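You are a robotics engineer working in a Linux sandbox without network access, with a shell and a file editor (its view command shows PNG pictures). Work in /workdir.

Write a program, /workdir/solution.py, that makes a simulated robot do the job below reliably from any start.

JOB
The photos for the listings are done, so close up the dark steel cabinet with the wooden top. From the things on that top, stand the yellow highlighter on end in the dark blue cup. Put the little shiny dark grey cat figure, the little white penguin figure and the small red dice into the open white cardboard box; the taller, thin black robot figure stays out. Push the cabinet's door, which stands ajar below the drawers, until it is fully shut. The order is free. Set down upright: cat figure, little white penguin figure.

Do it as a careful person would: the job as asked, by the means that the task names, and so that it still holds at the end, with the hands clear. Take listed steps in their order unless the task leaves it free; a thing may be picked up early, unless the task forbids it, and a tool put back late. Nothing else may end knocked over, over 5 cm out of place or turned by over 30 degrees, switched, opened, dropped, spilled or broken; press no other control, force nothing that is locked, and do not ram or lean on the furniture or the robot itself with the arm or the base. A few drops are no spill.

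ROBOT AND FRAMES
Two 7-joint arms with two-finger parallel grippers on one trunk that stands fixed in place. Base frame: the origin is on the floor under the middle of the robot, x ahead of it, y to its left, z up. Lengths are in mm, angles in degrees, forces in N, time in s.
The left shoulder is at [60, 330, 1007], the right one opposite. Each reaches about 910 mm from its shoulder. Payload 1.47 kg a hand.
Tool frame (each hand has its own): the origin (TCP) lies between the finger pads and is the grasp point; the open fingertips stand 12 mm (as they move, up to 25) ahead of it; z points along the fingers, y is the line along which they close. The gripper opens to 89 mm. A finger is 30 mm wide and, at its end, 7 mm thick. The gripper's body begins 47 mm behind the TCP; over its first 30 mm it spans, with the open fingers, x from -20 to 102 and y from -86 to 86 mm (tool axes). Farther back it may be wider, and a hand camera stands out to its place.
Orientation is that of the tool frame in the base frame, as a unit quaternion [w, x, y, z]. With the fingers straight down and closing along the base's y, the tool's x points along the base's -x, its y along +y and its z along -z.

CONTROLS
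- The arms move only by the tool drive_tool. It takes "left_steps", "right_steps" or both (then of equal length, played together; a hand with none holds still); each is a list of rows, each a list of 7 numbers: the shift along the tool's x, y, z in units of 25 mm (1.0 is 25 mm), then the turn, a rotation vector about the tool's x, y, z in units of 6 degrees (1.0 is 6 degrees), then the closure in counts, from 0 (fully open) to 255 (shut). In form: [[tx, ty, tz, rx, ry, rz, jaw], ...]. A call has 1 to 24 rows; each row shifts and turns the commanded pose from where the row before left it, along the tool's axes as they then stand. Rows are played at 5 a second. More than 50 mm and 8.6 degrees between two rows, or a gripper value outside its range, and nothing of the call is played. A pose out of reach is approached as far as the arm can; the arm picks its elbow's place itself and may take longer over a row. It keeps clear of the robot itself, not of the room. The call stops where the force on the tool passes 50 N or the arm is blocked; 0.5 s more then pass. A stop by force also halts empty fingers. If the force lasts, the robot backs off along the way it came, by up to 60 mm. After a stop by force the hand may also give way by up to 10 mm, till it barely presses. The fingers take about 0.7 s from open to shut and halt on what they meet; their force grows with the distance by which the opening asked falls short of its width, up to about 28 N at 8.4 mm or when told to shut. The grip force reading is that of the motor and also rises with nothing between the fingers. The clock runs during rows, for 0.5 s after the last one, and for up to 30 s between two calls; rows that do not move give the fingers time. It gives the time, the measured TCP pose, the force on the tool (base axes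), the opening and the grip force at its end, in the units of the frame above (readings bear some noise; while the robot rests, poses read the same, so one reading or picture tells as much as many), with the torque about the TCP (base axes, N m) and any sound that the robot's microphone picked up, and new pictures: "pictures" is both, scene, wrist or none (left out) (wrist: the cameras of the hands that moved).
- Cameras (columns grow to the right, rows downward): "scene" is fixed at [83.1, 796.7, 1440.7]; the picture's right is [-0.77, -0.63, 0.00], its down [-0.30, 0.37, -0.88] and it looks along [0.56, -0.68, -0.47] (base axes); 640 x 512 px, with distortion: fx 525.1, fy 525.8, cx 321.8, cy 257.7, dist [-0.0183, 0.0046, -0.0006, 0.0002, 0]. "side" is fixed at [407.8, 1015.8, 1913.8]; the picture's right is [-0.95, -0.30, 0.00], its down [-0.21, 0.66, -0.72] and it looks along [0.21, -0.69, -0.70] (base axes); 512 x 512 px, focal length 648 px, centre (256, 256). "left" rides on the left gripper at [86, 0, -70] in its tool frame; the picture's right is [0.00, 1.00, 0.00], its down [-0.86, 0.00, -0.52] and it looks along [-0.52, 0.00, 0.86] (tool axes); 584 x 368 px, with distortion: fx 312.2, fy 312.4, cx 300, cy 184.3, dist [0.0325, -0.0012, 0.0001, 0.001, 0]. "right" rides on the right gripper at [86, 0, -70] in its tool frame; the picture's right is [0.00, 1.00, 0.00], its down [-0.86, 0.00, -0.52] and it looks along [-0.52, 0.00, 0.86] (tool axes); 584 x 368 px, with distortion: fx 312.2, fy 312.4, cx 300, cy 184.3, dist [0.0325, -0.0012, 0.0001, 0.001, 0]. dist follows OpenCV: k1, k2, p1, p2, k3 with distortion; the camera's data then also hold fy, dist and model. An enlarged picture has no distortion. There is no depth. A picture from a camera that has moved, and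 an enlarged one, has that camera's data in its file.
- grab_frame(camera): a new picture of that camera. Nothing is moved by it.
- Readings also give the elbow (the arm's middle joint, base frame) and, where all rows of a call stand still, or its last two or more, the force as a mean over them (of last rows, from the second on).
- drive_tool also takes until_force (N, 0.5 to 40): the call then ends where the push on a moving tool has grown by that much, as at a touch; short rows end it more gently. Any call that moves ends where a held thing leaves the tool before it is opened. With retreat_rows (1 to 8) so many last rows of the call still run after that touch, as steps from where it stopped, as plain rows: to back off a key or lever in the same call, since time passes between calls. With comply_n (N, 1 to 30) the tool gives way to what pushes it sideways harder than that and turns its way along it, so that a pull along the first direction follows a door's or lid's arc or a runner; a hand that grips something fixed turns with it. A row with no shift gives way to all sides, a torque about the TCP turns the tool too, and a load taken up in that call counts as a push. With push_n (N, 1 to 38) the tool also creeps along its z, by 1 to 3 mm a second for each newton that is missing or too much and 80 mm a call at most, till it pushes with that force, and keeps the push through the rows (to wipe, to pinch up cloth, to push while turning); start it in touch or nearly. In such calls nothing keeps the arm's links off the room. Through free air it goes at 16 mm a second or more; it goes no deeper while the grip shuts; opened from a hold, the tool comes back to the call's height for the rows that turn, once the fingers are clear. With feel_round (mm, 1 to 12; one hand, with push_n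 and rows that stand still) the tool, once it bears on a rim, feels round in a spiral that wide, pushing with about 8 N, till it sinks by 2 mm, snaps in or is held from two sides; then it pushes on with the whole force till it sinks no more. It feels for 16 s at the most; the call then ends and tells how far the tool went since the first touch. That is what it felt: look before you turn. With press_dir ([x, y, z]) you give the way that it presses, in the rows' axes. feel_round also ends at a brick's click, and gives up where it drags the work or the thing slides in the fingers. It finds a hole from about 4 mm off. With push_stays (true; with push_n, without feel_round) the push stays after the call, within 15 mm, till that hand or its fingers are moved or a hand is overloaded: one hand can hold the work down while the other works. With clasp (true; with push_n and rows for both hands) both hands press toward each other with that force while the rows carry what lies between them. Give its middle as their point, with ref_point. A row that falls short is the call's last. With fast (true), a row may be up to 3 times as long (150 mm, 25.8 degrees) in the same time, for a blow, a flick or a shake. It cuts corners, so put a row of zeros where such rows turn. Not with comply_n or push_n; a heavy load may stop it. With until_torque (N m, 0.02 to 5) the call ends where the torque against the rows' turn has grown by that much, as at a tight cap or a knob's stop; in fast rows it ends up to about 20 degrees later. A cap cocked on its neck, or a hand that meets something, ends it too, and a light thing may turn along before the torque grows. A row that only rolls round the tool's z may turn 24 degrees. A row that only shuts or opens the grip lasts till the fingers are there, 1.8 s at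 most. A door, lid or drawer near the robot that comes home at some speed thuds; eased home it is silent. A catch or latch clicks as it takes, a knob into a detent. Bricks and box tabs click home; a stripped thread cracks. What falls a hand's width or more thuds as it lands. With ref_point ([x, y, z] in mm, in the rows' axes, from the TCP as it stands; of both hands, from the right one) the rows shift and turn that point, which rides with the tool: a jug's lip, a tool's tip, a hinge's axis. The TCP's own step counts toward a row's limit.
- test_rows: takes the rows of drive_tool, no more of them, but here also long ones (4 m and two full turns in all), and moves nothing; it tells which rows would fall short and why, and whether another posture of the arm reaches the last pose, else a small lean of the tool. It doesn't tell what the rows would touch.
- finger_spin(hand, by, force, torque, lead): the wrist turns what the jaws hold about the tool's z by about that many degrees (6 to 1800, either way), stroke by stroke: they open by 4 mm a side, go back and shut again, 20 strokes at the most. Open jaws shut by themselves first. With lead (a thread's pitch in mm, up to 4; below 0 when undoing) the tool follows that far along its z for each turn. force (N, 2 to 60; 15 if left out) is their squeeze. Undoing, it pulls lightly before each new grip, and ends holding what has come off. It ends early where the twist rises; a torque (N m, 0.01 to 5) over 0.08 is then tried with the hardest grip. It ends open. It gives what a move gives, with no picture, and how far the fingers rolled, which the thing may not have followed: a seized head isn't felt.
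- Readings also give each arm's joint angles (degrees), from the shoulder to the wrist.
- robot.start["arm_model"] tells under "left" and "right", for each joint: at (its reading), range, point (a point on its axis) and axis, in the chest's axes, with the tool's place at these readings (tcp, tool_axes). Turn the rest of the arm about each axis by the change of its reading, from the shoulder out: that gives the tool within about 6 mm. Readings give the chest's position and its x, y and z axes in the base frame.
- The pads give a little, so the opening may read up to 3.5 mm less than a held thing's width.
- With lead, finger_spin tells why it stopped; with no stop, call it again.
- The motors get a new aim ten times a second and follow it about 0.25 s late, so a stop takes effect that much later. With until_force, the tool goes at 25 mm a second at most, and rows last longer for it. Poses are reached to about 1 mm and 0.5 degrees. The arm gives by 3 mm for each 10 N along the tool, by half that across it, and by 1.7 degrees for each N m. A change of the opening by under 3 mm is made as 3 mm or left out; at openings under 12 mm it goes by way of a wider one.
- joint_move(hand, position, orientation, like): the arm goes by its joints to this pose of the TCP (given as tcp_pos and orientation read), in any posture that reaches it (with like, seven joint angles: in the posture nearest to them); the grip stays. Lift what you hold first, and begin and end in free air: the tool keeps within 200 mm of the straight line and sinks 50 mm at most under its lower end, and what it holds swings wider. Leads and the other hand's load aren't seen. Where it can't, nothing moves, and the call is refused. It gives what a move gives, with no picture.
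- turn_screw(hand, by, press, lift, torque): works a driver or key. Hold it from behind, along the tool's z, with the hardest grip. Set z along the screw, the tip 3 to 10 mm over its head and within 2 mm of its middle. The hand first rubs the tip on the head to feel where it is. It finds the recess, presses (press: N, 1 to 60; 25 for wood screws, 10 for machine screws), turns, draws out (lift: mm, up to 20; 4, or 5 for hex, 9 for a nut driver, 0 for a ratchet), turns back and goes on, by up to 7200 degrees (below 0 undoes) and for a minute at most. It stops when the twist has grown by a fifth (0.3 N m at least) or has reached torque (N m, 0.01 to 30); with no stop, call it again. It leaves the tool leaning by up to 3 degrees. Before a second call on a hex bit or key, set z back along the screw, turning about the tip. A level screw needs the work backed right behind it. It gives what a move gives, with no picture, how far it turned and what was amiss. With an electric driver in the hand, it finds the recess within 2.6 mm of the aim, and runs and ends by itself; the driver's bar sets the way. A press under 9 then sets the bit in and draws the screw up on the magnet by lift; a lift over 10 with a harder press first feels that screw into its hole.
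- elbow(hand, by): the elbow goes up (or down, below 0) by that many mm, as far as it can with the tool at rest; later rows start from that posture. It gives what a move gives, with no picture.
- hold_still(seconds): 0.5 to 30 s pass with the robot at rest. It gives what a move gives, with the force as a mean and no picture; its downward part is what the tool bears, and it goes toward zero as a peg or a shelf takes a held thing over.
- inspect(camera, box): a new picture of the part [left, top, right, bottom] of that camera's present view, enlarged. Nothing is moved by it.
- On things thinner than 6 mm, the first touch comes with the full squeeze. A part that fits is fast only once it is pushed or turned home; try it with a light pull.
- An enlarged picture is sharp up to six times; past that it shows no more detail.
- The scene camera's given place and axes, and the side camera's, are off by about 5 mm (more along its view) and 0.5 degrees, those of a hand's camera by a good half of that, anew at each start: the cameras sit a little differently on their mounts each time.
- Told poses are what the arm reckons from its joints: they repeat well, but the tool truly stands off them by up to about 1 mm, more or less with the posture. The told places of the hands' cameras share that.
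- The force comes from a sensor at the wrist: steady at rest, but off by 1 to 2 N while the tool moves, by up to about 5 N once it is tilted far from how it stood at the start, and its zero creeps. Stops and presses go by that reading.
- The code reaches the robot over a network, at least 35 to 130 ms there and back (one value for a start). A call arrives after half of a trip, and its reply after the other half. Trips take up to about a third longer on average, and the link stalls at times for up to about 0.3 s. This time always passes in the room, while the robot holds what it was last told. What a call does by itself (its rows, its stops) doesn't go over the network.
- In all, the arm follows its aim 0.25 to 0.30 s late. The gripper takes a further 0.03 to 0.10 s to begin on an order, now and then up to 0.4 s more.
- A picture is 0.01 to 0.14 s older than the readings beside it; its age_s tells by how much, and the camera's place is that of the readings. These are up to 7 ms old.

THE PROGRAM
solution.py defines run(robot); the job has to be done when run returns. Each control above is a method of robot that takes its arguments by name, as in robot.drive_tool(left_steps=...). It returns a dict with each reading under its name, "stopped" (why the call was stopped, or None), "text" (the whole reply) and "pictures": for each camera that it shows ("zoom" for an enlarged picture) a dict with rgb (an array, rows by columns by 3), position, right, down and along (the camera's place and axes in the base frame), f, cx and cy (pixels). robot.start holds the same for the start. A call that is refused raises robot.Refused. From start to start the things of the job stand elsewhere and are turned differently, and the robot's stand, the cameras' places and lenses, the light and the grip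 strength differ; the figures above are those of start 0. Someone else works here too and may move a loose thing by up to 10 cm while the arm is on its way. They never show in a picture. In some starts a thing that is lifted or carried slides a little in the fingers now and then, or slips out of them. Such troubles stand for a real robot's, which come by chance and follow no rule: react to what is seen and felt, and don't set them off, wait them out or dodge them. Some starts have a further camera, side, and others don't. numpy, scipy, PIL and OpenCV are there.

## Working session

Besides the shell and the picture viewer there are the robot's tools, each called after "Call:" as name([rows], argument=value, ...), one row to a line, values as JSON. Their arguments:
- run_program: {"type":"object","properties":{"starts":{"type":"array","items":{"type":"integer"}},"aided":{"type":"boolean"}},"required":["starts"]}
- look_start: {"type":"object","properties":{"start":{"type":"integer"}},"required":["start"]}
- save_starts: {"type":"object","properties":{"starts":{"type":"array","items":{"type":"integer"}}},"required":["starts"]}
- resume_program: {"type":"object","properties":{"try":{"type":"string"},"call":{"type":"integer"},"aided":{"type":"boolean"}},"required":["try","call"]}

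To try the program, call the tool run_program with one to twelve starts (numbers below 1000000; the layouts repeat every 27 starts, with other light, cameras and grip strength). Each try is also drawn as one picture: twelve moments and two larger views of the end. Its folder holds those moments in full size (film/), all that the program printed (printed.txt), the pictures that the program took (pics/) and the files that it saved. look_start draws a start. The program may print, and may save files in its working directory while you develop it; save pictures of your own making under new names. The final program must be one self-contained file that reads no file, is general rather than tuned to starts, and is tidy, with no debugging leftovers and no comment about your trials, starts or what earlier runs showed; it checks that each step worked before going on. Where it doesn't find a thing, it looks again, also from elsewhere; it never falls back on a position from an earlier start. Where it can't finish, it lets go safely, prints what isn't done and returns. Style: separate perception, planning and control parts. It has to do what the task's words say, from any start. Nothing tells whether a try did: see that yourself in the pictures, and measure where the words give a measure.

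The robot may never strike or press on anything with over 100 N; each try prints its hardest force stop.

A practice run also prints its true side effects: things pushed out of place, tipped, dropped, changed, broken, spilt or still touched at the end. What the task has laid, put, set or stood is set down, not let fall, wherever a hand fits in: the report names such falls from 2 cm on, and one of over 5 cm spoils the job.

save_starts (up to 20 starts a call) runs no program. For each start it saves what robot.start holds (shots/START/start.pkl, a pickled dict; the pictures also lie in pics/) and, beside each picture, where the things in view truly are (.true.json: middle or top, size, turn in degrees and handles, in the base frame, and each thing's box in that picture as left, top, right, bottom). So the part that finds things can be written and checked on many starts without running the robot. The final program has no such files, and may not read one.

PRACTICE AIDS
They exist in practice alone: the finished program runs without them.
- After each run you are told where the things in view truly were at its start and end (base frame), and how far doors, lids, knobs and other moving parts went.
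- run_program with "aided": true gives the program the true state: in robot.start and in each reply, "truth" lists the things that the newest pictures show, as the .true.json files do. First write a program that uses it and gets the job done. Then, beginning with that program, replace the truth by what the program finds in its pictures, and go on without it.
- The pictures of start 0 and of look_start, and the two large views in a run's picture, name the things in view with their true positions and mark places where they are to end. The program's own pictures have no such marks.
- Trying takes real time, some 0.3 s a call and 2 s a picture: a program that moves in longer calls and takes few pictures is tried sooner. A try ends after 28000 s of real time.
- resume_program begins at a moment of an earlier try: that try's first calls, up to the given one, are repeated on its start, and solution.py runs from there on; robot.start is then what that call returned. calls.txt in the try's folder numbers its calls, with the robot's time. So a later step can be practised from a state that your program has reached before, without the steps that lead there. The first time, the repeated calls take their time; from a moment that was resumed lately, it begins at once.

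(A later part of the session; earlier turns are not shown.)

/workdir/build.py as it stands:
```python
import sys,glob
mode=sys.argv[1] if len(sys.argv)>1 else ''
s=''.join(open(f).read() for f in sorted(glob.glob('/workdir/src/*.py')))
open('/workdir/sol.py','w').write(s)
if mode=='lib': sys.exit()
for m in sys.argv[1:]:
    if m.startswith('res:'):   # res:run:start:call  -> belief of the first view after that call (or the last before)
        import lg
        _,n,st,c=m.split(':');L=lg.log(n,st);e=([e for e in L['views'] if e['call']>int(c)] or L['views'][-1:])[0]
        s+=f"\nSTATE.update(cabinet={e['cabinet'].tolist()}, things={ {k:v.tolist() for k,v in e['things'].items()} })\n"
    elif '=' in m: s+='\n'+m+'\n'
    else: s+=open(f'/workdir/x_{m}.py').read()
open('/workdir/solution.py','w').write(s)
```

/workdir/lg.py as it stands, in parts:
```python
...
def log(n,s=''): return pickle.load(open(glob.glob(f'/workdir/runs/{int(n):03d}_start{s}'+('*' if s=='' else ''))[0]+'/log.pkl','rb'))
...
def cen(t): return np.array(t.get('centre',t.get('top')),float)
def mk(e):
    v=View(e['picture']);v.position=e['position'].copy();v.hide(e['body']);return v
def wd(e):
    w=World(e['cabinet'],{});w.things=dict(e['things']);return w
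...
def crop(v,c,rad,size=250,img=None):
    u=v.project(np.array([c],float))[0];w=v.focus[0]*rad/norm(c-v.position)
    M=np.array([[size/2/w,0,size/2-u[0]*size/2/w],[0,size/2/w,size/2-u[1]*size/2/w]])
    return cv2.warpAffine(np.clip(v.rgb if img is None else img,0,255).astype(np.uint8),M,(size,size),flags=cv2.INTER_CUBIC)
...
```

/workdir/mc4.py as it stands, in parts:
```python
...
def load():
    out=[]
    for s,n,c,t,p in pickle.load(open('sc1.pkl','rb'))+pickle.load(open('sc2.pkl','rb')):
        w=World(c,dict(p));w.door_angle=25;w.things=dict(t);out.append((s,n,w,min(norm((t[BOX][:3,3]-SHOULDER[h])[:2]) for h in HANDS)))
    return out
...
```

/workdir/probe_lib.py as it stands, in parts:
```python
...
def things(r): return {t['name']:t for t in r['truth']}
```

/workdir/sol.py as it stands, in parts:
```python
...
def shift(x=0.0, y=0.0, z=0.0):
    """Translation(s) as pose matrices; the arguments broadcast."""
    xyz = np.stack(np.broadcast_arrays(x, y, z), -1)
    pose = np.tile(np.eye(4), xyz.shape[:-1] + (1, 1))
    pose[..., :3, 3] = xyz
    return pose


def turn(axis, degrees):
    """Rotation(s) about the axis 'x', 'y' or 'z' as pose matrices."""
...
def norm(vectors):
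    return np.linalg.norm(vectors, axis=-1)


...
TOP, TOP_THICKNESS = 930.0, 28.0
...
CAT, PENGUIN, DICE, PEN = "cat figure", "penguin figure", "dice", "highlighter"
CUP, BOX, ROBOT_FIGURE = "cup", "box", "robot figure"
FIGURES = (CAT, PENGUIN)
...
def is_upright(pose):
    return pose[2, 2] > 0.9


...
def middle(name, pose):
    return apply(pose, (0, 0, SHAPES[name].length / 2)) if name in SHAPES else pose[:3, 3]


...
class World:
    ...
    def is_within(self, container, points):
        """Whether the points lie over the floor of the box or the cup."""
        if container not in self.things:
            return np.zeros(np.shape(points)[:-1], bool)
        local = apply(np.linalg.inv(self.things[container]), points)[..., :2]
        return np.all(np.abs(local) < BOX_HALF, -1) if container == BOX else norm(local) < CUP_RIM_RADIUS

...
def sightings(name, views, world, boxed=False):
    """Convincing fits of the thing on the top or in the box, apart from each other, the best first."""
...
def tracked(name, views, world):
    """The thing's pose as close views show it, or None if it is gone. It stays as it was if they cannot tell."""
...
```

Call:
run_program(starts=[135,136,142,149,156], aided=true)

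```text
start 135: the program ran to its end; ended at 624 s after 423 calls; force stops 0; side effects: none; picture: runs/024_start135/film.png
truly, at the start (base frame, mm): highlighter middle [577.0, 32.0, 937.0], turned 84.0 degrees; pen cup top [673.0, 447.0, 934.0], turned 20.0 degrees; little cat figure middle [640.0, -74.0, 955.0], turned -118.0 degrees; open white box top [917.0, 339.0, 933.0], turned -143.0 degrees; little penguin figure middle [746.0, -67.0, 950.0], turned 51.0 degrees; dice middle [694.0, 354.0, 939.0], turned 93.0 degrees; second cabinet door middle [434.0, -121.0, 382.0], turned to 25.0 degrees (shut 0.0, open 110.0); light tent button middle [497.0, -185.0, 1130.0], slid to -0.0 (shut 0.0, open 2.0); turntable plate middle [655.0, -365.0, 1020.0], turned to -0.0 degrees (shut 0.0, open 360.0); photo turntable middle [655.0, -365.0, 975.0], turned -90.0 degrees
truly, at the end (base frame, mm): highlighter middle [678.0, 434.0, 983.0], turned -67.0 degrees; pen cup top [673.0, 447.0, 934.0], turned 20.0 degrees; little cat figure middle [897.0, 369.0, 958.0], turned -24.0 degrees; little penguin figure middle [934.0, 346.0, 953.0], turned -83.0 degrees; dice middle [886.0, 324.0, 942.0], turned 92.0 degrees; second cabinet door middle [569.0, -146.0, 382.0], turned to -0.0 degrees (shut 0.0, open 110.0)
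truly, parts that move: second cabinet door turns from 0 (shut) to 110 (open) degrees: 25 at the start, -0 to 25 on the way, -0 at the end; light tent button slides from 0 (shut) to 2 (open) mm: -0 at the start, -0 to -0 on the way, -0 at the end; turntable plate turns from 0 (shut) to 360 (open) degrees: -0 at the start, -0 to -0 on the way, -0 at the end; third cabinet shallow drawer slides from 0 (shut) to 320 (open) mm: 0 at the start, 0 to 0 on the way, 0 at the end; second cabinet shallow drawer slides from 0 (shut) to 320 (open) mm: 0 at the start, 0 to 0 on the way, 0 at the end; second cabinet tool drawer slides from 0 (shut) to 320 (open) mm: 0 at the start, 0 to 0 on the way, 0 at the end; second cabinet lowest drawer slides from 0 (shut) to 320 (open) mm: 0 at the start, 0 to 0 on the way, 0 at the end; third cabinet tool drawer slides from 0 (shut) to 320 (open) mm: 0 at the start, 0 to 0 on the way, 0 at the end
Looking again, since the dice is not where it was
Looking again, since the penguin figure is not in the hand
Traceback (most recent call last):
  File "solution.py", line 2204, in run
    _run(robot)
    ~~~~^^^^^^^
  File "solution.py", line 2124, in run
    print("Not done: " + "; ".join(job.undone()) if job.undone() else "All done.")
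                                                    ~~~~~~~~~~^^
  File "solution.py", line 2115, in undone
    return left + ["the box is not back in its place"] * self.box_is_away() + ["the door is not shut"] * (not self.door_is_shut)
                  ~~~~~~~~~~~~~~~~~~~~~~~~~~~~~~~~~~~~~^~~~~~~~~~~~~~~~~~~~
TypeError: can't multiply sequence by non-int of type 'numpy.bool'

start 136: the program ran to its end; ended at 695 s after 450 calls; force stops 0; side effects: mini penguin tipped; mini penguin was dropped, not set down; little penguin figure was let fall 8 cm into its place; picture: runs/024_start136/film.png
truly, at the start (base frame, mm): highlighter middle [686.0, -37.0, 937.0], turned -141.0 degrees; pen cup top [595.0, 149.0, 934.0], turned -107.0 degrees; little cat figure middle [598.0, 13.0, 955.0], turned -135.0 degrees; open white box top [944.0, 197.0, 933.0], turned -180.0 degrees; little penguin figure middle [727.0, -167.0, 950.0], turned -8.0 degrees; dice middle [717.0, 155.0, 939.0], turned -79.0 degrees; second cabinet door middle [434.0, -221.0, 382.0], turned to 25.0 degrees (shut 0.0, open 110.0); light tent button middle [497.0, -285.0, 1130.0], slid to -0.0 (shut 0.0, open 2.0); turntable button middle [560.0, -465.0, 988.0], slid to -0.0 (shut 0.0, open 2.0); brush cup middle [595.0, 149.0, 985.0], turned -107.0 degrees
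truly, at the end (base frame, mm): highlighter middle [603.0, 159.0, 983.0], turned 54.0 degrees; pen cup top [595.0, 149.0, 934.0], turned -107.0 degrees; little cat figure middle [943.0, 185.0, 958.0], turned -168.0 degrees; open white box top [944.0, 197.0, 933.0], turned -180.0 degrees; little penguin figure middle [885.0, 157.0, 941.0], turned -76.0 degrees; dice middle [917.0, 216.0, 942.0], turned 17.0 degrees; second cabinet door middle [569.0, -246.0, 382.0], turned to -0.0 degrees (shut 0.0, open 110.0); light tent button middle [497.0, -285.0, 1130.0], slid to -0.0 (shut 0.0, open 2.0)
truly, parts that move: second cabinet door turns from 0 (shut) to 110 (open) degrees: 25 at the start, -0 to 25 on the way, -0 at the end; light tent button slides from 0 (shut) to 2 (open) mm: -0 at the start, -0 to -0 on the way, -0 at the end; turntable button slides from 0 (shut) to 2 (open) mm: -0 at the start, -0 to -0 on the way, -0 at the end; turntable plate turns from 0 (shut) to 360 (open) degrees: -0 at the start, -0 to -0 on the way, -0 at the end; third cabinet shallow drawer slides from 0 (shut) to 320 (open) mm: 0 at the start, 0 to 0 on the way, 0 at the end; second cabinet shallow drawer slides from 0 (shut) to 320 (open) mm: 0 at the start, 0 to 0 on the way, 0 at the end; second cabinet tool drawer slides from 0 (shut) to 320 (open) mm: 0 at the start, 0 to 0 on the way, 0 at the end; second cabinet lowest drawer slides from 0 (shut) to 320 (open) mm: 0 at the start, 0 to 0 on the way, 0 at the end
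Looking again, since the penguin figure is not in the hand
Not done: the penguin figure is not in the box as asked

start 142: the program ran to its end; ended at 644 s after 438 calls; force stops 0; side effects: none; picture: runs/024_start142/film.png
truly, at the start (base frame, mm): highlighter middle [647.0, -155.0, 937.0], turned 1.0 degrees; pen cup top [665.0, 218.0, 934.0], turned -76.0 degrees; little cat figure middle [702.0, -5.0, 955.0], turned -137.0 degrees; open white box top [902.0, 187.0, 933.0], turned 115.0 degrees; little penguin figure middle [769.0, -167.0, 950.0], turned -99.0 degrees; dice middle [766.0, 174.0, 939.0], turned -56.0 degrees; second cabinet door middle [434.0, -221.0, 382.0], turned to 25.0 degrees (shut 0.0, open 110.0); light tent button middle [497.0, -285.0, 1130.0], slid to -0.0 (shut 0.0, open 2.0); turntable button middle [560.0, -465.0, 988.0], slid to -0.0 (shut 0.0, open 2.0)
truly, at the end (base frame, mm): highlighter middle [659.0, 229.0, 981.0], turned -40.0 degrees; little cat figure middle [881.0, 200.0, 958.0], turned -158.0 degrees; open white box top [898.0, 187.0, 933.0], turned 114.0 degrees; little penguin figure middle [909.0, 161.0, 953.0], turned -111.0 degrees; dice middle [918.0, 230.0, 942.0], turned -104.0 degrees; second cabinet door middle [569.0, -247.0, 382.0], turned to -0.0 degrees (shut 0.0, open 110.0); light tent button middle [497.0, -285.0, 1130.0], slid to -0.0 (shut 0.0, open 2.0)
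truly, parts that move: second cabinet door turns from 0 (shut) to 110 (open) degrees: 25 at the start, -0 to 25 on the way, -0 at the end; light tent button slides from 0 (shut) to 2 (open) mm: -0 at the start, -0 to -0 on the way, -0 at the end; turntable button slides from 0 (shut) to 2 (open) mm: -0 at the start, -0 to -0 on the way, -0 at the end; turntable plate turns from 0 (shut) to 360 (open) degrees: -0 at the start, -0 to -0 on the way, -0 at the end; third cabinet shallow drawer slides from 0 (shut) to 320 (open) mm: 0 at the start, 0 to 0 on the way, 0 at the end; second cabinet shallow drawer slides from 0 (shut) to 320 (open) mm: 0 at the start, 0 to 0 on the way, 0 at the end; second cabinet tool drawer slides from 0 (shut) to 320 (open) mm: 0 at the start, 0 to 0 on the way, 0 at the end; second cabinet lowest drawer slides from 0 (shut) to 320 (open) mm: 0 at the start, 0 to 0 on the way, 0 at the end
Looking again, since the penguin figure is not in the hand
Traceback (most recent call last):
  File "solution.py", line 2204, in run
    _run(robot)
    ~~~~^^^^^^^
  File "solution.py", line 2124, in run
    print("Not done: " + "; ".join(job.undone()) if job.undone() else "All done.")
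                                                    ~~~~~~~~~~^^
  File "solution.py", line 2115, in undone
    return left + ["the box is not back in its place"] * self.box_is_away() + ["the door is not shut"] * (not self.door_is_shut)
                  ~~~~~~~~~~~~~~~~~~~~~~~~~~~~~~~~~~~~~^~~~~~~~~~~~~~~~~~~~
TypeError: can't multiply sequence by non-int of type 'numpy.bool'

start 149: the program ran to its end; ended at 754 s after 539 calls; force stops 0; side effects: mini penguin tipped; picture: runs/024_start149/film.png
truly, at the start (base frame, mm): highlighter middle [653.0, 23.0, 937.0], turned 173.0 degrees; pen cup top [711.0, 342.0, 934.0], turned -98.0 degrees; little cat figure middle [856.0, -79.0, 955.0], turned -156.0 degrees; open white box top [908.0, 258.0, 933.0], turned 140.0 degrees; little penguin figure middle [720.0, 122.0, 950.0], turned -115.0 degrees; dice middle [861.0, 34.0, 939.0], turned 87.0 degrees; second cabinet door middle [484.0, -171.0, 382.0], turned to 25.0 degrees (shut 0.0, open 110.0); light tent button middle [547.0, -235.0, 1130.0], slid to -0.0 (shut 0.0, open 2.0)
truly, at the end (base frame, mm): highlighter middle [719.0, 331.0, 983.0], turned -55.0 degrees; little cat figure middle [952.0, 234.0, 958.0], turned 169.0 degrees; open white box top [908.0, 258.0, 933.0], turned 141.0 degrees; little penguin figure middle [855.0, 306.0, 941.0], turned 154.0 degrees; dice middle [921.0, 282.0, 942.0], turned 92.0 degrees; second cabinet door middle [619.0, -197.0, 382.0], turned to -0.0 degrees (shut 0.0, open 110.0)
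truly, parts that move: second cabinet door turns from 0 (shut) to 110 (open) degrees: 25 at the start, -0 to 25 on the way, -0 at the end; light tent button slides from 0 (shut) to 2 (open) mm: -0 at the start, -0 to -0 on the way, -0 at the end; turntable plate turns from 0 (shut) to 360 (open) degrees: -0 at the start, -0 to -0 on the way, -0 at the end; third cabinet shallow drawer slides from 0 (shut) to 320 (open) mm: 0 at the start, 0 to 0 on the way, 0 at the end; second cabinet shallow drawer slides from 0 (shut) to 320 (open) mm: 0 at the start, 0 to 0 on the way, 0 at the end; second cabinet tool drawer slides from 0 (shut) to 320 (open) mm: 0 at the start, 0 to 0 on the way, 0 at the end; second cabinet lowest drawer slides from 0 (shut) to 320 (open) mm: 0 at the start, 0 to 0 on the way, 0 at the end; third cabinet tool drawer slides from 0 (shut) to 320 (open) mm: 0 at the start, 0 to 0 on the way, 0 at the end
Looking again, since the cat figure is not in the hand
Looking again, since the penguin figure is not where it was
Traceback (most recent call last):
  File "solution.py", line 2204, in run
    _run(robot)
    ~~~~^^^^^^^
  File "solution.py", line 2124, in run
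    print("Not done: " + "; ".join(job.undone()) if job.undone() else "All done.")
                                                    ~~~~~~~~~~^^
  File "solution.py", line 2115, in undone
    return left + ["the box is not back in its place"] * self.box_is_away() + ["the door is not shut"] * (not self.door_is_shut)
                  ~~~~~~~~~~~~~~~~~~~~~~~~~~~~~~~~~~~~~^~~~~~~~~~~~~~~~~~~~
TypeError: can't multiply sequence by non-int of type 'numpy.bool'

start 156: the program ran to its end; ended at 1424 s after 1071 calls; force stops 0; side effects: mini penguin tipped; mini penguin was dropped, not set down; little penguin figure was let fall 7 cm into its place; picture: runs/024_start156/film.png
truly, at the start (base frame, mm): highlighter middle [605.0, -81.0, 937.0], turned 95.0 degrees; pen cup top [651.0, 163.0, 934.0], turned -88.0 degrees; little cat figure middle [569.0, -279.0, 955.0], turned 48.0 degrees; open white box top [906.0, 88.0, 933.0], turned -170.0 degrees; little penguin figure middle [648.0, -179.0, 950.0], turned 91.0 degrees; dice middle [833.0, -98.0, 939.0], turned -72.0 degrees; second cabinet door middle [434.0, -321.0, 382.0], turned to 25.0 degrees (shut 0.0, open 110.0); light tent button middle [497.0, -385.0, 1130.0], slid to -0.0 (shut 0.0, open 2.0)
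truly, at the end (base frame, mm): highlighter middle [659.0, 170.0, 983.0], turned 55.0 degrees; pen cup top [651.0, 163.0, 934.0], turned -88.0 degrees; little cat figure middle [569.0, -279.0, 955.0], turned 48.0 degrees; open white box top [906.0, 88.0, 933.0], turned -170.0 degrees; little penguin figure middle [830.0, 118.0, 953.0], turned -129.0 degrees; dice middle [876.0, 61.0, 942.0], turned -106.0 degrees; second cabinet door middle [569.0, -347.0, 382.0], turned to -0.0 degrees (shut 0.0, open 110.0); light tent button middle [497.0, -385.0, 1130.0], slid to -0.0 (shut 0.0, open 2.0)
truly, parts that move: second cabinet door turns from 0 (shut) to 110 (open) degrees: 25 at the start, -0 to 25 on the way, -0 at the end; light tent button slides from 0 (shut) to 2 (open) mm: -0 at the start, -0 to -0 on the way, -0 at the end; turntable button slides from 0 (shut) to 2 (open) mm: -0 at the start, -0 to -0 on the way, -0 at the end; third cabinet shallow drawer slides from 0 (shut) to 320 (open) mm: 0 at the start, 0 to 0 on the way, 0 at the end; second cabinet shallow drawer slides from 0 (shut) to 320 (open) mm: 0 at the start, 0 to 0 on the way, 0 at the end; third cabinet tool drawer slides from 0 (shut) to 320 (open) mm: 0 at the start, 0 to 0 on the way, 0 at the end; second cabinet tool drawer slides from 0 (shut) to 320 (open) mm: 0 at the start, 0 to 0 on the way, 0 at the end; third cabinet lowest drawer slides from 0 (shut) to 320 (open) mm: 0 at the start, 0 to 0 on the way, 0 at the end
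Looking again, since the dice is not where it was
Looking again, since the penguin figure is not in the hand
Looking again, since the penguin figure is not in the hand
Looking again, since the penguin figure is not in the hand
Looking again, since the penguin figure is not in the hand
Looking again, since the cat figure is not where it was
Looking again, since the cat figure is not where it was
Looking again, since the cat figure is not where it was
Looking again, since the cat figure is not where it was
Looking again, since the cat figure is not where it was
Looking again, since the cat figure is not where it was
No hand can bring the penguin figure into the box from where it is
Looking again, since the cat figure is not where it was
Looking again, since the cat figure is not where it was
Looking again, since the cat figure is not where it was
Looking again, since the cat figure is not where it was
Looking again, since the cat figure is not where it was
Looking again, since the cat figure is not where it was
No hand can bring the penguin figure into the box from where it is
Looking again, since the cat figure is not where it was
Looking again, since the cat figure is not where it was
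Looking again, since the cat figure is not where it was
Looking again, since the cat figure is not where it was
Looking again, since the cat figure is not where it was
Looking again, since the cat figure is not where it was
Not done: the penguin figure is not in the box as asked; the cat figure is not in the box as asked
```

```bash
cd /workdir && for s in 149 156; do echo == $s; awk '/LET GO/{f=1} f' runs/024_start$s/notes.txt | grep -v "touch\|STOP" | cut -c1-140 | head -42; done
```

```text
== 149
226 LET GO of cat figure [ 899.2  235.  1057.9]
237 #171 set_down X the cat figure is not in the hand
261 #194 look_into_box  box[0,0] dic[-4,0] pen/L[28,-57] cat[-18,50]!TILT91 missing []
261 #183 survey  cat[-18,50]!TILT91 pen/L[28,-57] dic[-4,0] hig[-8,11] rob[899,452] cup[0,0] box[0,0]
297 #204 survey  cat[-18,50]!TILT91 pen/L[28,-57] dic[-4,0] hig[-8,11] rob[898,450] cup[0,0] box[0,0]
334 #246 look_into_box  box[0,0] dic[-2,1] pen/L[30,-55] cat[-14,48]!TILT92 missing []
334 #234 slide box left by [-115.9  -31.1]
340 #256 pick X the penguin figure is a little off
356 #260 pick peng l cost -1.0 w13.3 h30 rest True
370 #274 set_down  pen/L[-39,-209] tilt 93
387 #281 examine  pen/L[-20,-202]
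402 #296 pick peng l cost 5.3 w13.3 h48 rest False
427 #309 set_down  pen[98,-72]!TILT93 tilt 93
441 #327 look_into_box  box[0,0] dic[-4,0] pen[97,-71]!TILT93 cat[-94,67] missing []
479 #354 look_into_box  box[0,0] dic[-5,0] pen/L[106,-72] cat[-97,67] missing []
479 #340 slide box left by [117.   31.9]
512 #364 survey  cat[-97,67] pen/L[106,-72] dic[-5,0] hig[-8,11] rob[898,451] cup[0,0] box[0,0]
550 #406 look_into_box  box[0,0] dic[-3,0] pen/L[108,-69] cat[-93,66] missing []
550 #394 slide box left by [-115.9  -31.1]
563 #416 pick X the penguin figure is not where it was
615 #455 look_into_box  box[0,0] dic[-4,0] pen[98,-69]!TILT93 cat[-93,67] missing []
615 #426 survey  cat[-93,67] pen[98,-69]!TILT93 dic[-4,0] hig[-8,11] rob[900,452] cup[0,0] box[0,0]
653 #481 look_into_box  box[-1,-1] dic[-5,-1] pen/L[107,-71] cat[-97,66] missing []
653 #467 slide box left by [115.9  29.8]
663 #491 look_at_door 25.0
730 #498 push_door True
747 #520 look_at_door None
== 156
445 LET GO of penguin figure [ 830.2  100.1 1057.1]
456 #345 set_down X the penguin figure is not in the hand
466 #356 survey  cat[1,-2] pen/L[-260,-406] dic[-2,2] hig[-8,-9] rob[845,300] cup[0,-2] box[0,-1]
482 #365 examine X the cat figure is not where it was
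494 #377 survey  cat[1,-2] pen/L[-260,-405] dic[-2,2] hig[-8,-9] rob[846,301] cup[0,-2] box[0,-1]
509 #387 examine X the cat figure is not where it was
523 #399 survey  cat[2,-2] pen/L[-260,-405] dic[-2,2] hig[-8,-9] rob[846,301] cup[0,-2] box[0,-1]
539 #410 examine X the cat figure is not where it was
552 #422 survey  cat[1,-2] pen/L[-260,-405] dic[-2,2] hig[-8,-9] rob[848,302] cup[0,-2] box[0,-1]
568 #433 examine X the cat figure is not where it was
580 #445 survey  cat[1,-2] pen/L[-260,-405] dic[-2,2] hig[-8,-9] rob[847,301] cup[0,-2] box[0,-1]
597 #456 examine X the cat figure is not where it was
608 #468 survey  cat[1,-3] pen/L[-260,-405] dic[-2,2] hig[-8,-9] rob[845,298] cup[0,-2] box[0,-1]
624 #478 examine X the cat figure is not where it was
652 #490 survey  cat[0,-2] pen/L[-260,-405] dic[-2,2] hig[-8,-9] rob[849,301] cup[0,-2] box[0,-1]
677 #518 examine  pen/L[-260,-405]
704 #531 examine X the cat figure is not where it was
732 #547 survey  cat[0,-3] pen/L[-260,-405] dic[-2,2] hig[-8,-9] rob[849,301] cup[0,-2] box[0,-1]
759 #575 examine X the cat figure is not where it was
788 #588 survey  cat[1,-2] pen/L[-260,-405] dic[-2,2] hig[-8,-9] rob[849,301] cup[0,-2] box[0,-1]
813 #616 examine X the cat figure is not where it was
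842 #629 survey  cat[0,-3] pen/L[-260,-405] dic[-2,2] hig[-8,-9] rob[849,301] cup[0,-2] box[0,-1]
868 #657 examine X the cat figure is not where it was
897 #670 survey  cat[0,-2] pen/L[-260,-405] dic[-2,2] hig[-8,-9] rob[850,301] cup[0,-2] box[0,-1]
922 #698 examine X the cat figure is not where it was
950 #711 survey  cat[1,-3] pen/L[-260,-405] dic[-2,2] hig[-8,-9] rob[850,301] cup[0,-2] box[0,-1]
974 #739 examine X the cat figure is not where it was
1005 #752 survey  cat[0,-3] pen/L[-260,-405] dic[-2,2] hig[-8,-9] rob[850,301] cup[0,-2] box[0,-1]
1027 #780 examine  pen/L[-260,-405]
1054 #793 examine X the cat figure is not where it was
1086 #810 survey  cat[0,-3] pen/L[-260,-405] dic[-2,2] hig[-8,-9] rob[850,302] cup[0,-2] box[0,-1]
1108 #838 examine X the cat figure is not where it was
1136 #851 survey  cat[0,-3] pen/L[-260,-405] dic[-2,2] hig[-8,-9] rob[850,301] cup[0,-2] box[0,-1]
1159 #879 examine X the cat figure is not where it was
1188 #892 survey  cat[1,-3] pen/L[-260,-405] dic[-2,2] hig[-8,-9] rob[849,301] cup[0,-2] box[0,-1]
1211 #920 examine X the cat figure is not where it was
1241 #933 survey  cat[0,-3] pen/L[-260,-405] dic[-2,2] hig[-8,-9] rob[850,301] cup[0,-2] box[0,-1]
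1264 #961 examine X the cat figure is not where it was
1294 #974 survey  cat[1,-3] pen/L[-260,-405] dic[-2,2] hig[-8,-9] rob[850,301] cup[0,-2] box[0,-1]
1318 #1002 examine X the cat figure is not where it was
1328 #1015 look_at_door 25.0
1394 #1024 push_door True
```

```bash
cd /workdir && python3 build.py lib && cat > t63.py <<'EOF'
from lg import *
rows=[]
for s,calls in ((149,(194,246)),(156,(356,)),(136,None)):
    L=log(24,s)
    V=[e for e in L['views'] if e['tag']=='look_into_box']
    if calls is None: V=V[2:6]
    elif s==149: V=[e for e in V if any(c<e['call']<c+12 for c in calls)]
    else: V=[e for e in L['views'] if 356<e['call']<380][:5]
    row=[]
    for e in V[:4]:
        v=mk(e);c=e['things'][BOX][:3,3]+(0,0,10) if s!=156 else np.array([569,-279,950.])
        im=crop(v,c,115 if s!=156 else 60,330);cv2.putText(im,f"{s} {e['call']} {e['tag'][:7]}",(4,14),0,0.45,(255,0,0));row.append(im)
    rows.append(np.hstack(row+[np.zeros_like(row[0])]*(4-len(row))))
cv2.imwrite('v63.png',np.vstack(rows)[...,::-1])
EOF
OMP_NUM_THREADS=1 python3 t63.py
```

```text
(no output)
```

View /workdir/v63.png

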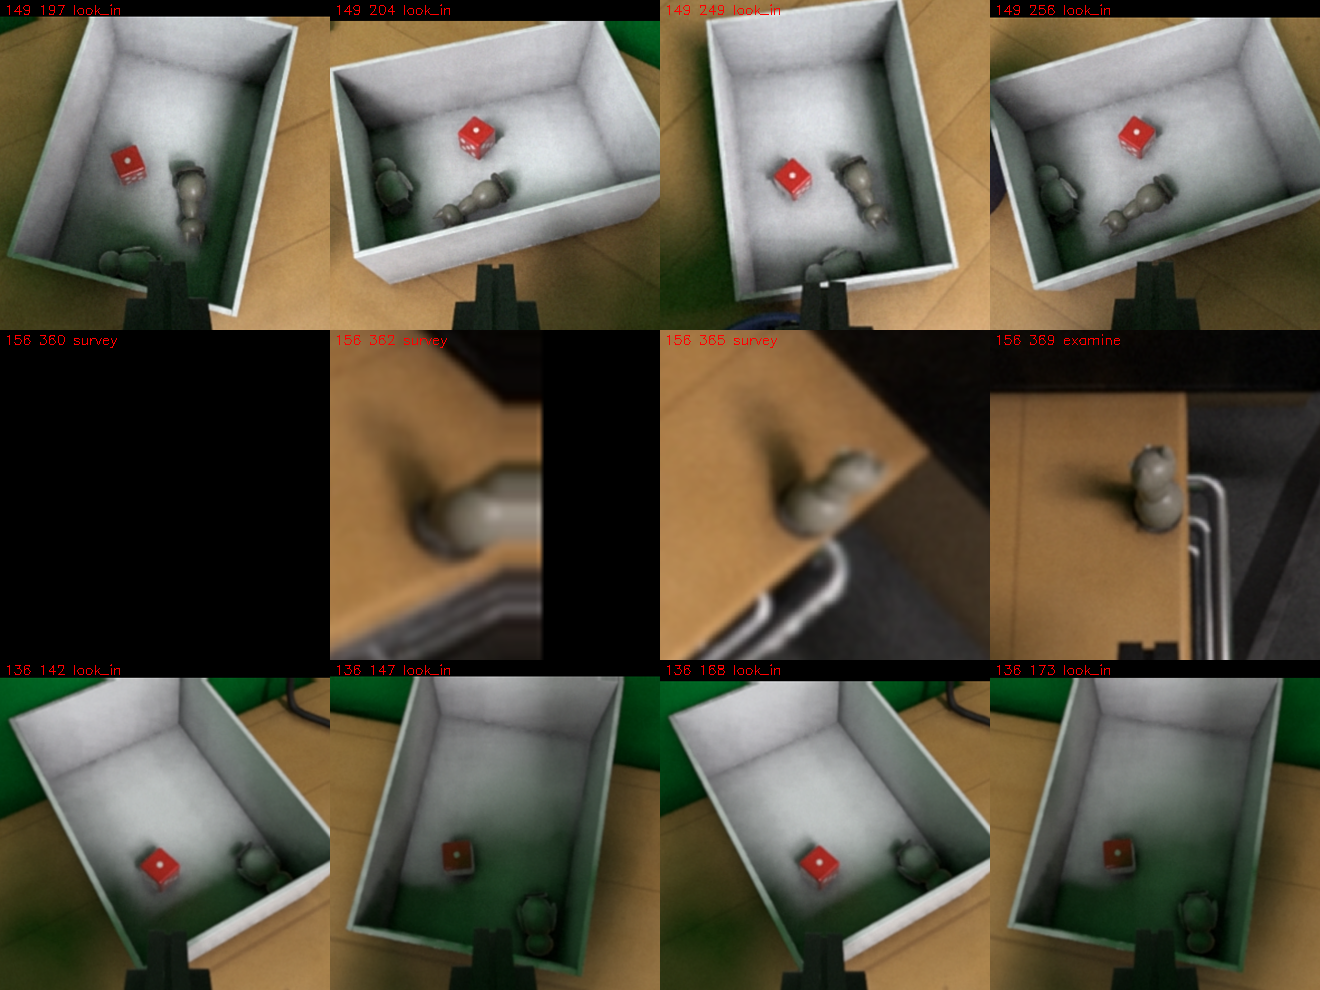

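```bash
cd /workdir && cat > t64.py <<'EOF'
from lg import *
import sys,sol
# in-box figures found anew from each logged pair of views: scores and brightness for either name
out=[]
for d in [d for n in ('021','022','024') for d in sorted(glob.glob(f'runs/{n}_*'))][int(sys.argv[1])::2]:
    L=pickle.load(open(d+'/log.pkl','rb'));V=L['views'];last=None
    for a,b in zip(V,V[1:]):
        if not(a['tag']==b['tag']=='look_into_box') or a is last or BOX not in b['things']: continue
        last=b;w=wd(b);T=b['truth'];fig={n:(cen(T[n]),T[n].get('tilt',0)) for n in FIGURES if n in T and w.is_within(BOX,cen(T[n]))}
        if not fig: continue
        key=(d,tuple(np.round(np.concatenate([c for c,_ in fig.values()])/6)))
        if key in [o[0] for o in out]: continue
        for n in FIGURES: w.things.pop(n,None)
        vs=[mk(a),mk(b)];bx=tracked(BOX,vs,w)
        if bx is None: continue
        w.things[BOX]=bx
        if DICE in T and w.is_within(BOX,cen(T[DICE])): w.things[DICE]=shift(*cen(T[DICE])[:2],TOP+3)@turn('z',T[DICE]['yaw'])
        out.append((key,b['call'],fig,{n:sightings(n,vs,w,True)[:2] for n in FIGURES}))
pickle.dump(out,open(f'r{sys.argv[1]}.pkl','wb'))
EOF
(OMP_NUM_THREADS=1 timeout 570 python3 t64.py 0 & OMP_NUM_THREADS=1 timeout 570 python3 t64.py 1; wait); cat > t65.py <<'EOF'
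from lg import *
R=pickle.load(open('r0.pkl','rb'))+pickle.load(open('r1.pkl','rb'))
def evalu(pl,verbose=False):
    bad=0
    for key,call,fig,S in R:
        choices=[dict(filter(None,c)) for c in product(*[[None]+[(n,f) for f in S[n]] for n in FIGURES if n in fig or len(fig)==2 or True])]
        best=max(choices,key=pl)
        ok=set(best)==set(fig) and all(norm((middle(n,f.pose)-fig[n][0])[:2])<9 and is_upright(f.pose)==(fig[n][1]<30) for n,f in best.items())
        bad+=not ok
        if verbose and not ok:
            print(key[0][5:],call,{n[:3]:int(t) for n,(c,t) in fig.items()},' | '.join(f"{n[:3]}{'' if is_upright(f.pose) else '/L'}@{min(fig,key=lambda m:norm((middle(n,f.pose)-fig[m][0])[:2]))[:3]}{min(norm((middle(n,f.pose)-c)[:2]) for c,_ in fig.values()):.0f} s{f.score:.0f} m{f.match:.2f} f{f.filled:.2f} l{f.light:.1f}" for n in FIGURES for f in S[n]))
    return bad
def apart(f):
    s=[middle(n,x.pose) for n,x in f.items()];return len(s)<2 or norm(s[0]-s[1])>16
print(len(R),'now',evalu(plausibility))
print('score',evalu(lambda f:sum(x.score for x in f.values()) if apart(f) else -1e9,True))
print('match',evalu(lambda f:sum(x.match for x in f.values()) if apart(f) else -1e9))
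print('score*match',evalu(lambda f:sum(x.match*x.score for x in f.values()) if apart(f) else -1e9))
EOF
python3 t65.py
```

```text
46 now 12
021_start81 219 {'cat': 0} cat@cat1 s1929 m0.67 f1.00 l-0.3 | pen@cat3 s2014 m0.84 f1.00 l-0.3
024_start142 141 {'pen': 94} cat@pen3 s1886 m0.58 f1.00 l-0.1 | pen/L@pen1 s2845 m0.87 f1.00 l-0.1
021_start105 312 {'cat': 0, 'pen': 0} cat@cat2 s2546 m0.87 f1.00 l-0.1 | pen/L@cat11 s2005 m0.47 f0.90 l-0.1 | pen@pen3 s1479 m0.43 f1.00 l0.3
022_start114 209 {'cat': 0, 'pen': 0} cat@cat1 s2623 m1.11 f1.00 l-0.1 | cat/L@pen12 s2142 m0.32 f1.00 l0.3 | pen/L@cat11 s2581 m0.75 f1.00 l-0.2 | pen@pen2 s1908 m0.82 f1.00 l0.4
024_start149 364 {'cat': 0, 'pen': 93} cat@cat2 s2092 m0.72 f0.91 l0.1 | cat@pen6 s1103 m0.46 f0.83 l-0.6 | pen/L@cat10 s1940 m0.77 f0.88 l0.1 | pen/L@pen1 s1700 m0.86 f0.88 l-0.7
024_start149 491 {'cat': 0, 'pen': 93} cat@cat1 s2008 m0.66 f0.94 l0.1 | cat@pen5 s1054 m0.54 f0.58 l-0.6 | pen/L@cat10 s1754 m0.50 f0.94 l0.1 | pen/L@pen1 s1568 m0.85 f0.67 l-0.6
score 6
match 3
score*match 5
```

```bash
cd /workdir && wc -l src/* && cat build.py && cat src/26_finding.py
```

```text
   288 src/10_models.py
    53 src/20_world.py
   126 src/24_views.py
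   206 src/26_finding.py
   115 src/28_eyes.py
   259 src/30_planning.py
    97 src/32_paths.py
   339 src/34_grasps.py
   175 src/36_door.py
   117 src/40_control.py
   349 src/50_job.py
  2124 total
import sys,glob
mode=sys.argv[1] if len(sys.argv)>1 else ''
s=''.join(open(f).read() for f in sorted(glob.glob('/workdir/src/*.py')))
open('/workdir/sol.py','w').write(s)
if mode=='lib': sys.exit()
for m in sys.argv[1:]:
    if m.startswith('res:'):   # res:run:start:call  -> belief of the first view after that call (or the last before)
        import lg
        _,n,st,c=m.split(':');L=lg.log(n,st);e=([e for e in L['views'] if e['call']>int(c)] or L['views'][-1:])[0]
        s+=f"\nSTATE.update(cabinet={e['cabinet'].tolist()}, things={ {k:v.tolist() for k,v in e['things'].items()} })\n"
    elif '=' in m: s+='\n'+m+'\n'
    else: s+=open(f'/workdir/x_{m}.py').read()
open('/workdir/solution.py','w').write(s)
# ---- Fitting the models to the evidence.

# A pose, the evidence summed over its outlines, the mean evidence there, how light the body is beside the wood,
# and how much of its outline the best view shows, and shows filled.
Fit = namedtuple("Fit", "pose score match light shown filled")


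class Search:
    """The evidence that some views hold for one body: pairs of a view and its maps for the body's tints."""

    def __init__(self, looks, witnesses):
        self.looks, self.tint, self.witnesses = looks, next(iter(looks)), witnesses
        self.points = np.concatenate([part for parts in looks.values() for part in parts])

    def outlines(self, pose):
        for tint, parts in self.looks.items():
            parts = [apply(pose, part) for part in parts]
            for view, maps in self.witnesses:
                yield view, maps[tint], *view.outline(parts)

    def score(self, pose):
        return sum(float((evidence[window] * mask).sum()) for _, evidence, window, mask in self.outlines(pose))

    def match(self, pose):
        weight = sum(float((np.abs(evidence[window]) * mask).sum()) for _, evidence, window, mask in self.outlines(pose))
        return self.score(pose) / max(weight, 1)

    def judge(self, pose):
        shown, filled, lights = 0.0, 0.0, [[0.0]]
        for view, evidence, window, mask in islice(self.outlines(pose), len(self.witnesses)):
            pixels = view.project(apply(pose, np.concatenate(self.looks[self.tint]))).astype(np.float32)
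            whole = max(mask.sum(), 1, 0.8 * cv2.contourArea(cv2.convexHull(pixels)) if len(pixels) else np.inf)
            inside = evidence[window] * mask
            shown, filled = max(shown, np.sum(np.abs(inside) > 0.3) / whole), max(filled, np.sum(inside > 0.3) / whole)
            lights.append(view.light[window][inside > 0.3])
        return Fit(pose, self.score(pose), self.match(pose), np.percentile(np.concatenate(lights), 70), shown, filled)

    def refine(self, pose, step, trust=0.01):
        """Shift and turn the body on its floor till it fits best, trying steps of about `step` mm first.

        With more trust in the given pose, it takes clearer evidence to move it.
        """
        centre, lever = apply(pose, self.points.mean(0)), np.ptp(self.points, axis=0).max() / 2
        drag = trust * lever * sum((view.focus[0] / norm(view.position - centre)) ** 2 for view, _ in self.witnesses)

        def changed(change):
            return moved(turn("z", np.degrees(change[2] / lever)) @ moved(pose, -centre), centre + (*change[:2], 0))

        def cost(change):
            return drag * norm(change) - self.score(changed(change))

        change = np.zeros(3)
        for size in (step, -step / 3):
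            simplex = change + np.r_[np.zeros((1, 3)), size * np.eye(3)]
            change = minimize(cost, change, method="Nelder-Mead",
                              options=dict(initial_simplex=simplex, xatol=0.3, fatol=np.inf)).x
        return self.judge(changed(change))

    def seeds(self, width, height, count=3):
        """Spots at that height behind the densest patches of evidence."""
        spots = []
        for view, maps in self.witnesses:
            size = max(3, int(0.7 * width * view.scale))
            density = cv2.blur(maps[self.tint], (size, size))
            for _ in range(count):
                _, peak, _, pixel = cv2.minMaxLoc(cv2.GaussianBlur(density, (0, 0), 2))
                if peak < 0.05:
                    break
                cv2.circle(density, pixel, 2 * size + 4, -1, -1)
                spot = view.point_at(pixel, height)
                if all(norm(spot - other) > width for other in spots):
                    spots.append(spot)
        return spots

    def best_near(self, poses, step, tries=2):
        """The best fit that grows out of the most promising of the poses."""
        promising = sorted(poses, key=self.score, reverse=True)[:tries]
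        return max((self.refine(pose, step) for pose in promising), key=lambda fit: fit.score)


class Tracing(Search):
    """A search that goes mostly by crisp edges along the outline, so that shadows do not mislead it. For close views."""

    def support(self, pose):
        """Summed over the views: the evidence within the outline and along it, and the outline's visible length."""
        total = np.zeros(3)
        for (_, maps), (_, evidence, window, mask) in zip(self.witnesses, self.outlines(pose)):
            seen = maps["ground"][window]
            weights = tracer(mask)[seen]
            total += (evidence[window] * mask).sum(), (weights * maps["edges"][window][seen]).sum(), weights[:, ::2].sum()
        return total

    def score(self, pose):
        return self.support(pose) @ (0.3, 6, 0)

    def match(self, pose):
        _, along, length = self.support(pose)
        return along / max(length, 1) - 0.35


def find_cabinet(views, guess=None):
    """The cabinet's frame, from its wooden top."""
    search = Search({"wood": [np.r_[SURFACE, FRONT_EDGE]]}, [(view, {"wood": view.tints["wood"] * view.clear}) for view in views])
    if guess is not None:
        return search.refine(guess, 8)
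    poses = [shift(x, y) @ turn("z", yaw) @ shift(*-SURFACE.mean(0)[:2])
             for x, y, _ in search.seeds(150, TOP, 2) for yaw in range(-60, 91, 15)]
    return search.best_near(poses, 64, 4) if poses else None


def open_ground(view, world, name, boxed):
    """Pixels that can tell about the thing: those with a known background and nothing else in them."""
    if boxed:
        ground = view.cover(world.things[BOX], [BOX_RIM], -6) & ~view.cover(world.things[BOX], BOX_CREASES, 3)
    else:
        ground = view.cover(world.cabinet, [SURFACE], -5)
        if name in (BOX, CUP):
            ground |= view.cover(world.cabinet, [SURFACE[SURFACE[:, 0] > TOP_BACK - 60], WALL], -5)
        ground &= ~view.cover(world.cabinet, WIRING, 6)
    for other, pose in world.things.items():
        if other != name and not (boxed and other == BOX):
            ground &= ~view.cover(pose, [part for parts in LOOKS[other].values() for part in parts], 4)
    return ground & view.clear


def search_for(name, views, world, boxed=False, traced=False):
    """The search for a thing on the top or in the box. In there, figures hardly differ in tint and are always traced."""
    witnesses, traced = [], name in FIGURES and (traced or boxed)
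    for view in views:
        ground = open_ground(view, world, name, boxed)
        tints = dict(view.tints)
        if boxed:
            tints.update(speck=view.roughness(ground), red=tints["pink"])
        elif name in FIGURES:
            tints["speck"] = np.clip(tints["speck"] + 0.6 * (1 + view.roughness(ground)), -1, 1)
        maps = {tint: tints[tint] * ground for tint in LOOKS[name]}
        witnesses.append((view, {**maps, "edges": view.edges(), "ground": ground} if traced else maps))
    return (Tracing if traced else Search)(LOOKS[name], witnesses)


def resting_fit(search, name, spot, floor):
    """The best fit near the spot. A figure counts as lying only where that fits clearly better."""
    step, spread, turn_step, fits = 25 if name in (BOX, CUP) else 6, np.zeros(1), 30, []
    if isinstance(search, Tracing):
        step, spread, turn_step = 3, np.arange(-15, 16, 5), 20
    spots = list(product(spot[0] + spread, spot[1] + spread))
    if name != PEN:
        turns = {BOX: range(0, 180, 20), DICE: (0, 30, 60), ROBOT_FIGURE: (0, 60, 120)}.get(name, (0,))
        fits.append(search.best_near([shift(*xy, floor) @ turn("z", yaw) for xy in spots for yaw in turns], step))
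    if name == PEN or name in FIGURES:
        slid = shift(z=-12 * (name == PEN))
        fits.append(search.best_near([lying_pose(name, *xy, yaw, floor) @ slid for xy in spots for yaw in range(0, 360, turn_step)],
                                     step, 5))
    return max(fits, key=lambda fit: fit.score * (1.15 if is_upright(fit.pose) else 1))


def sightings(name, views, world, boxed=False):
    """Convincing fits of the thing on the top or in the box, apart from each other, the best first."""
    search, floor = search_for(name, views, world, boxed), TOP + BOX_FLOOR * boxed
    width, height = {BOX: (100, 45), CUP: (60, 105), ROBOT_FIGURE: (20, 45), PEN: (15, 8), DICE: (18, 10)}.get(name, (18, 18))
    fits = [resting_fit(search, name, spot, floor) for spot in search.seeds(width, floor + height)]
    found = []
    for fit in sorted(fits, key=lambda fit: -fit.score):
        here = middle(name, fit.pose)
        has_room = world.is_within(BOX, apply(fit.pose, search.points)).mean() > 0.95 if boxed else world.on_top(here)
        if (has_room and fit.filled > (0.25 if name == CUP else 0.45) and fit.match > 0.1 and (name != ROBOT_FIGURE or fit.light < -0.5)
                and all(norm(here - middle(name, other.pose)) > 22 for other in found)):
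            found.append(fit)
    return found


def find_things(names, views, world, boxed=False):
    """Enter those of the named things in the world that the views show, the large and telling ones first."""
    for name in (CUP, BOX, PEN, DICE, ROBOT_FIGURE):
        for fit in sightings(name, views, world, boxed)[:1] if name in names else ():
            world.things[name] = fit.pose
    options = [[None] + [(name, fit) for fit in sightings(name, views, world, boxed)[:2]] for name in FIGURES if name in names]
    choices = [dict(filter(None, choice)) for choice in product(*options)]
    world.things.update({name: fit.pose for name, fit in max(choices, key=plausibility).items()})


def plausibility(figures):
    """How well some fits, by the figures' names, are borne out by their evidence and their brightness."""
    spots = [middle(name, fit.pose) for name, fit in figures.items()]
    if len(spots) == 2 and norm(spots[0] - spots[1]) < 16:
        return -np.inf
    return sum(np.log(fit.score / 5) - ((fit.light - FIGURE_LIGHT[name]) / 0.4) ** 2 for name, fit in figures.items())


def find_door_angle(views, cabinet):
    """The angle at which the views show the lit top edge of the door standing out, or None."""
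    angles = np.arange(6, 61, 0.5)
    angle, across, along = grid(angles, np.linspace(-14, DOOR_THICKNESS + 14, 13), np.linspace(200, DOOR_WIDTH - 10, 40))
    points = (cabinet @ turn("z", -angle) @ shift(across, -along, DOOR_TOP))[:, :3, 3]
    total = np.zeros(len(angles))
    for view in views:
        if len(pixels := view.project(points)) == len(points):
            pixels = pixels.astype(np.float32).reshape(-1, 40, 2)
            clear = view.clear & ~view.cover(cabinet, [cuboid(*DRAWER_HANDLES)], 6)
            light = cv2.remap(np.where(clear, view.light, np.nan), pixels, None, cv2.INTER_LINEAR,
                              borderValue=np.nan).reshape(len(angles), 13, 40)
            strip, sides = light[:, 5:8].mean(1), (light[:, :3].mean(1), light[:, -3:].mean(1))
            total += sum(np.nan_to_num(np.tanh((strip - side) / 0.15)).mean(1) for side in sides)
    return angles[total.argmax()] if total.max() > 0.3 + 0.35 * len(views) else None
```

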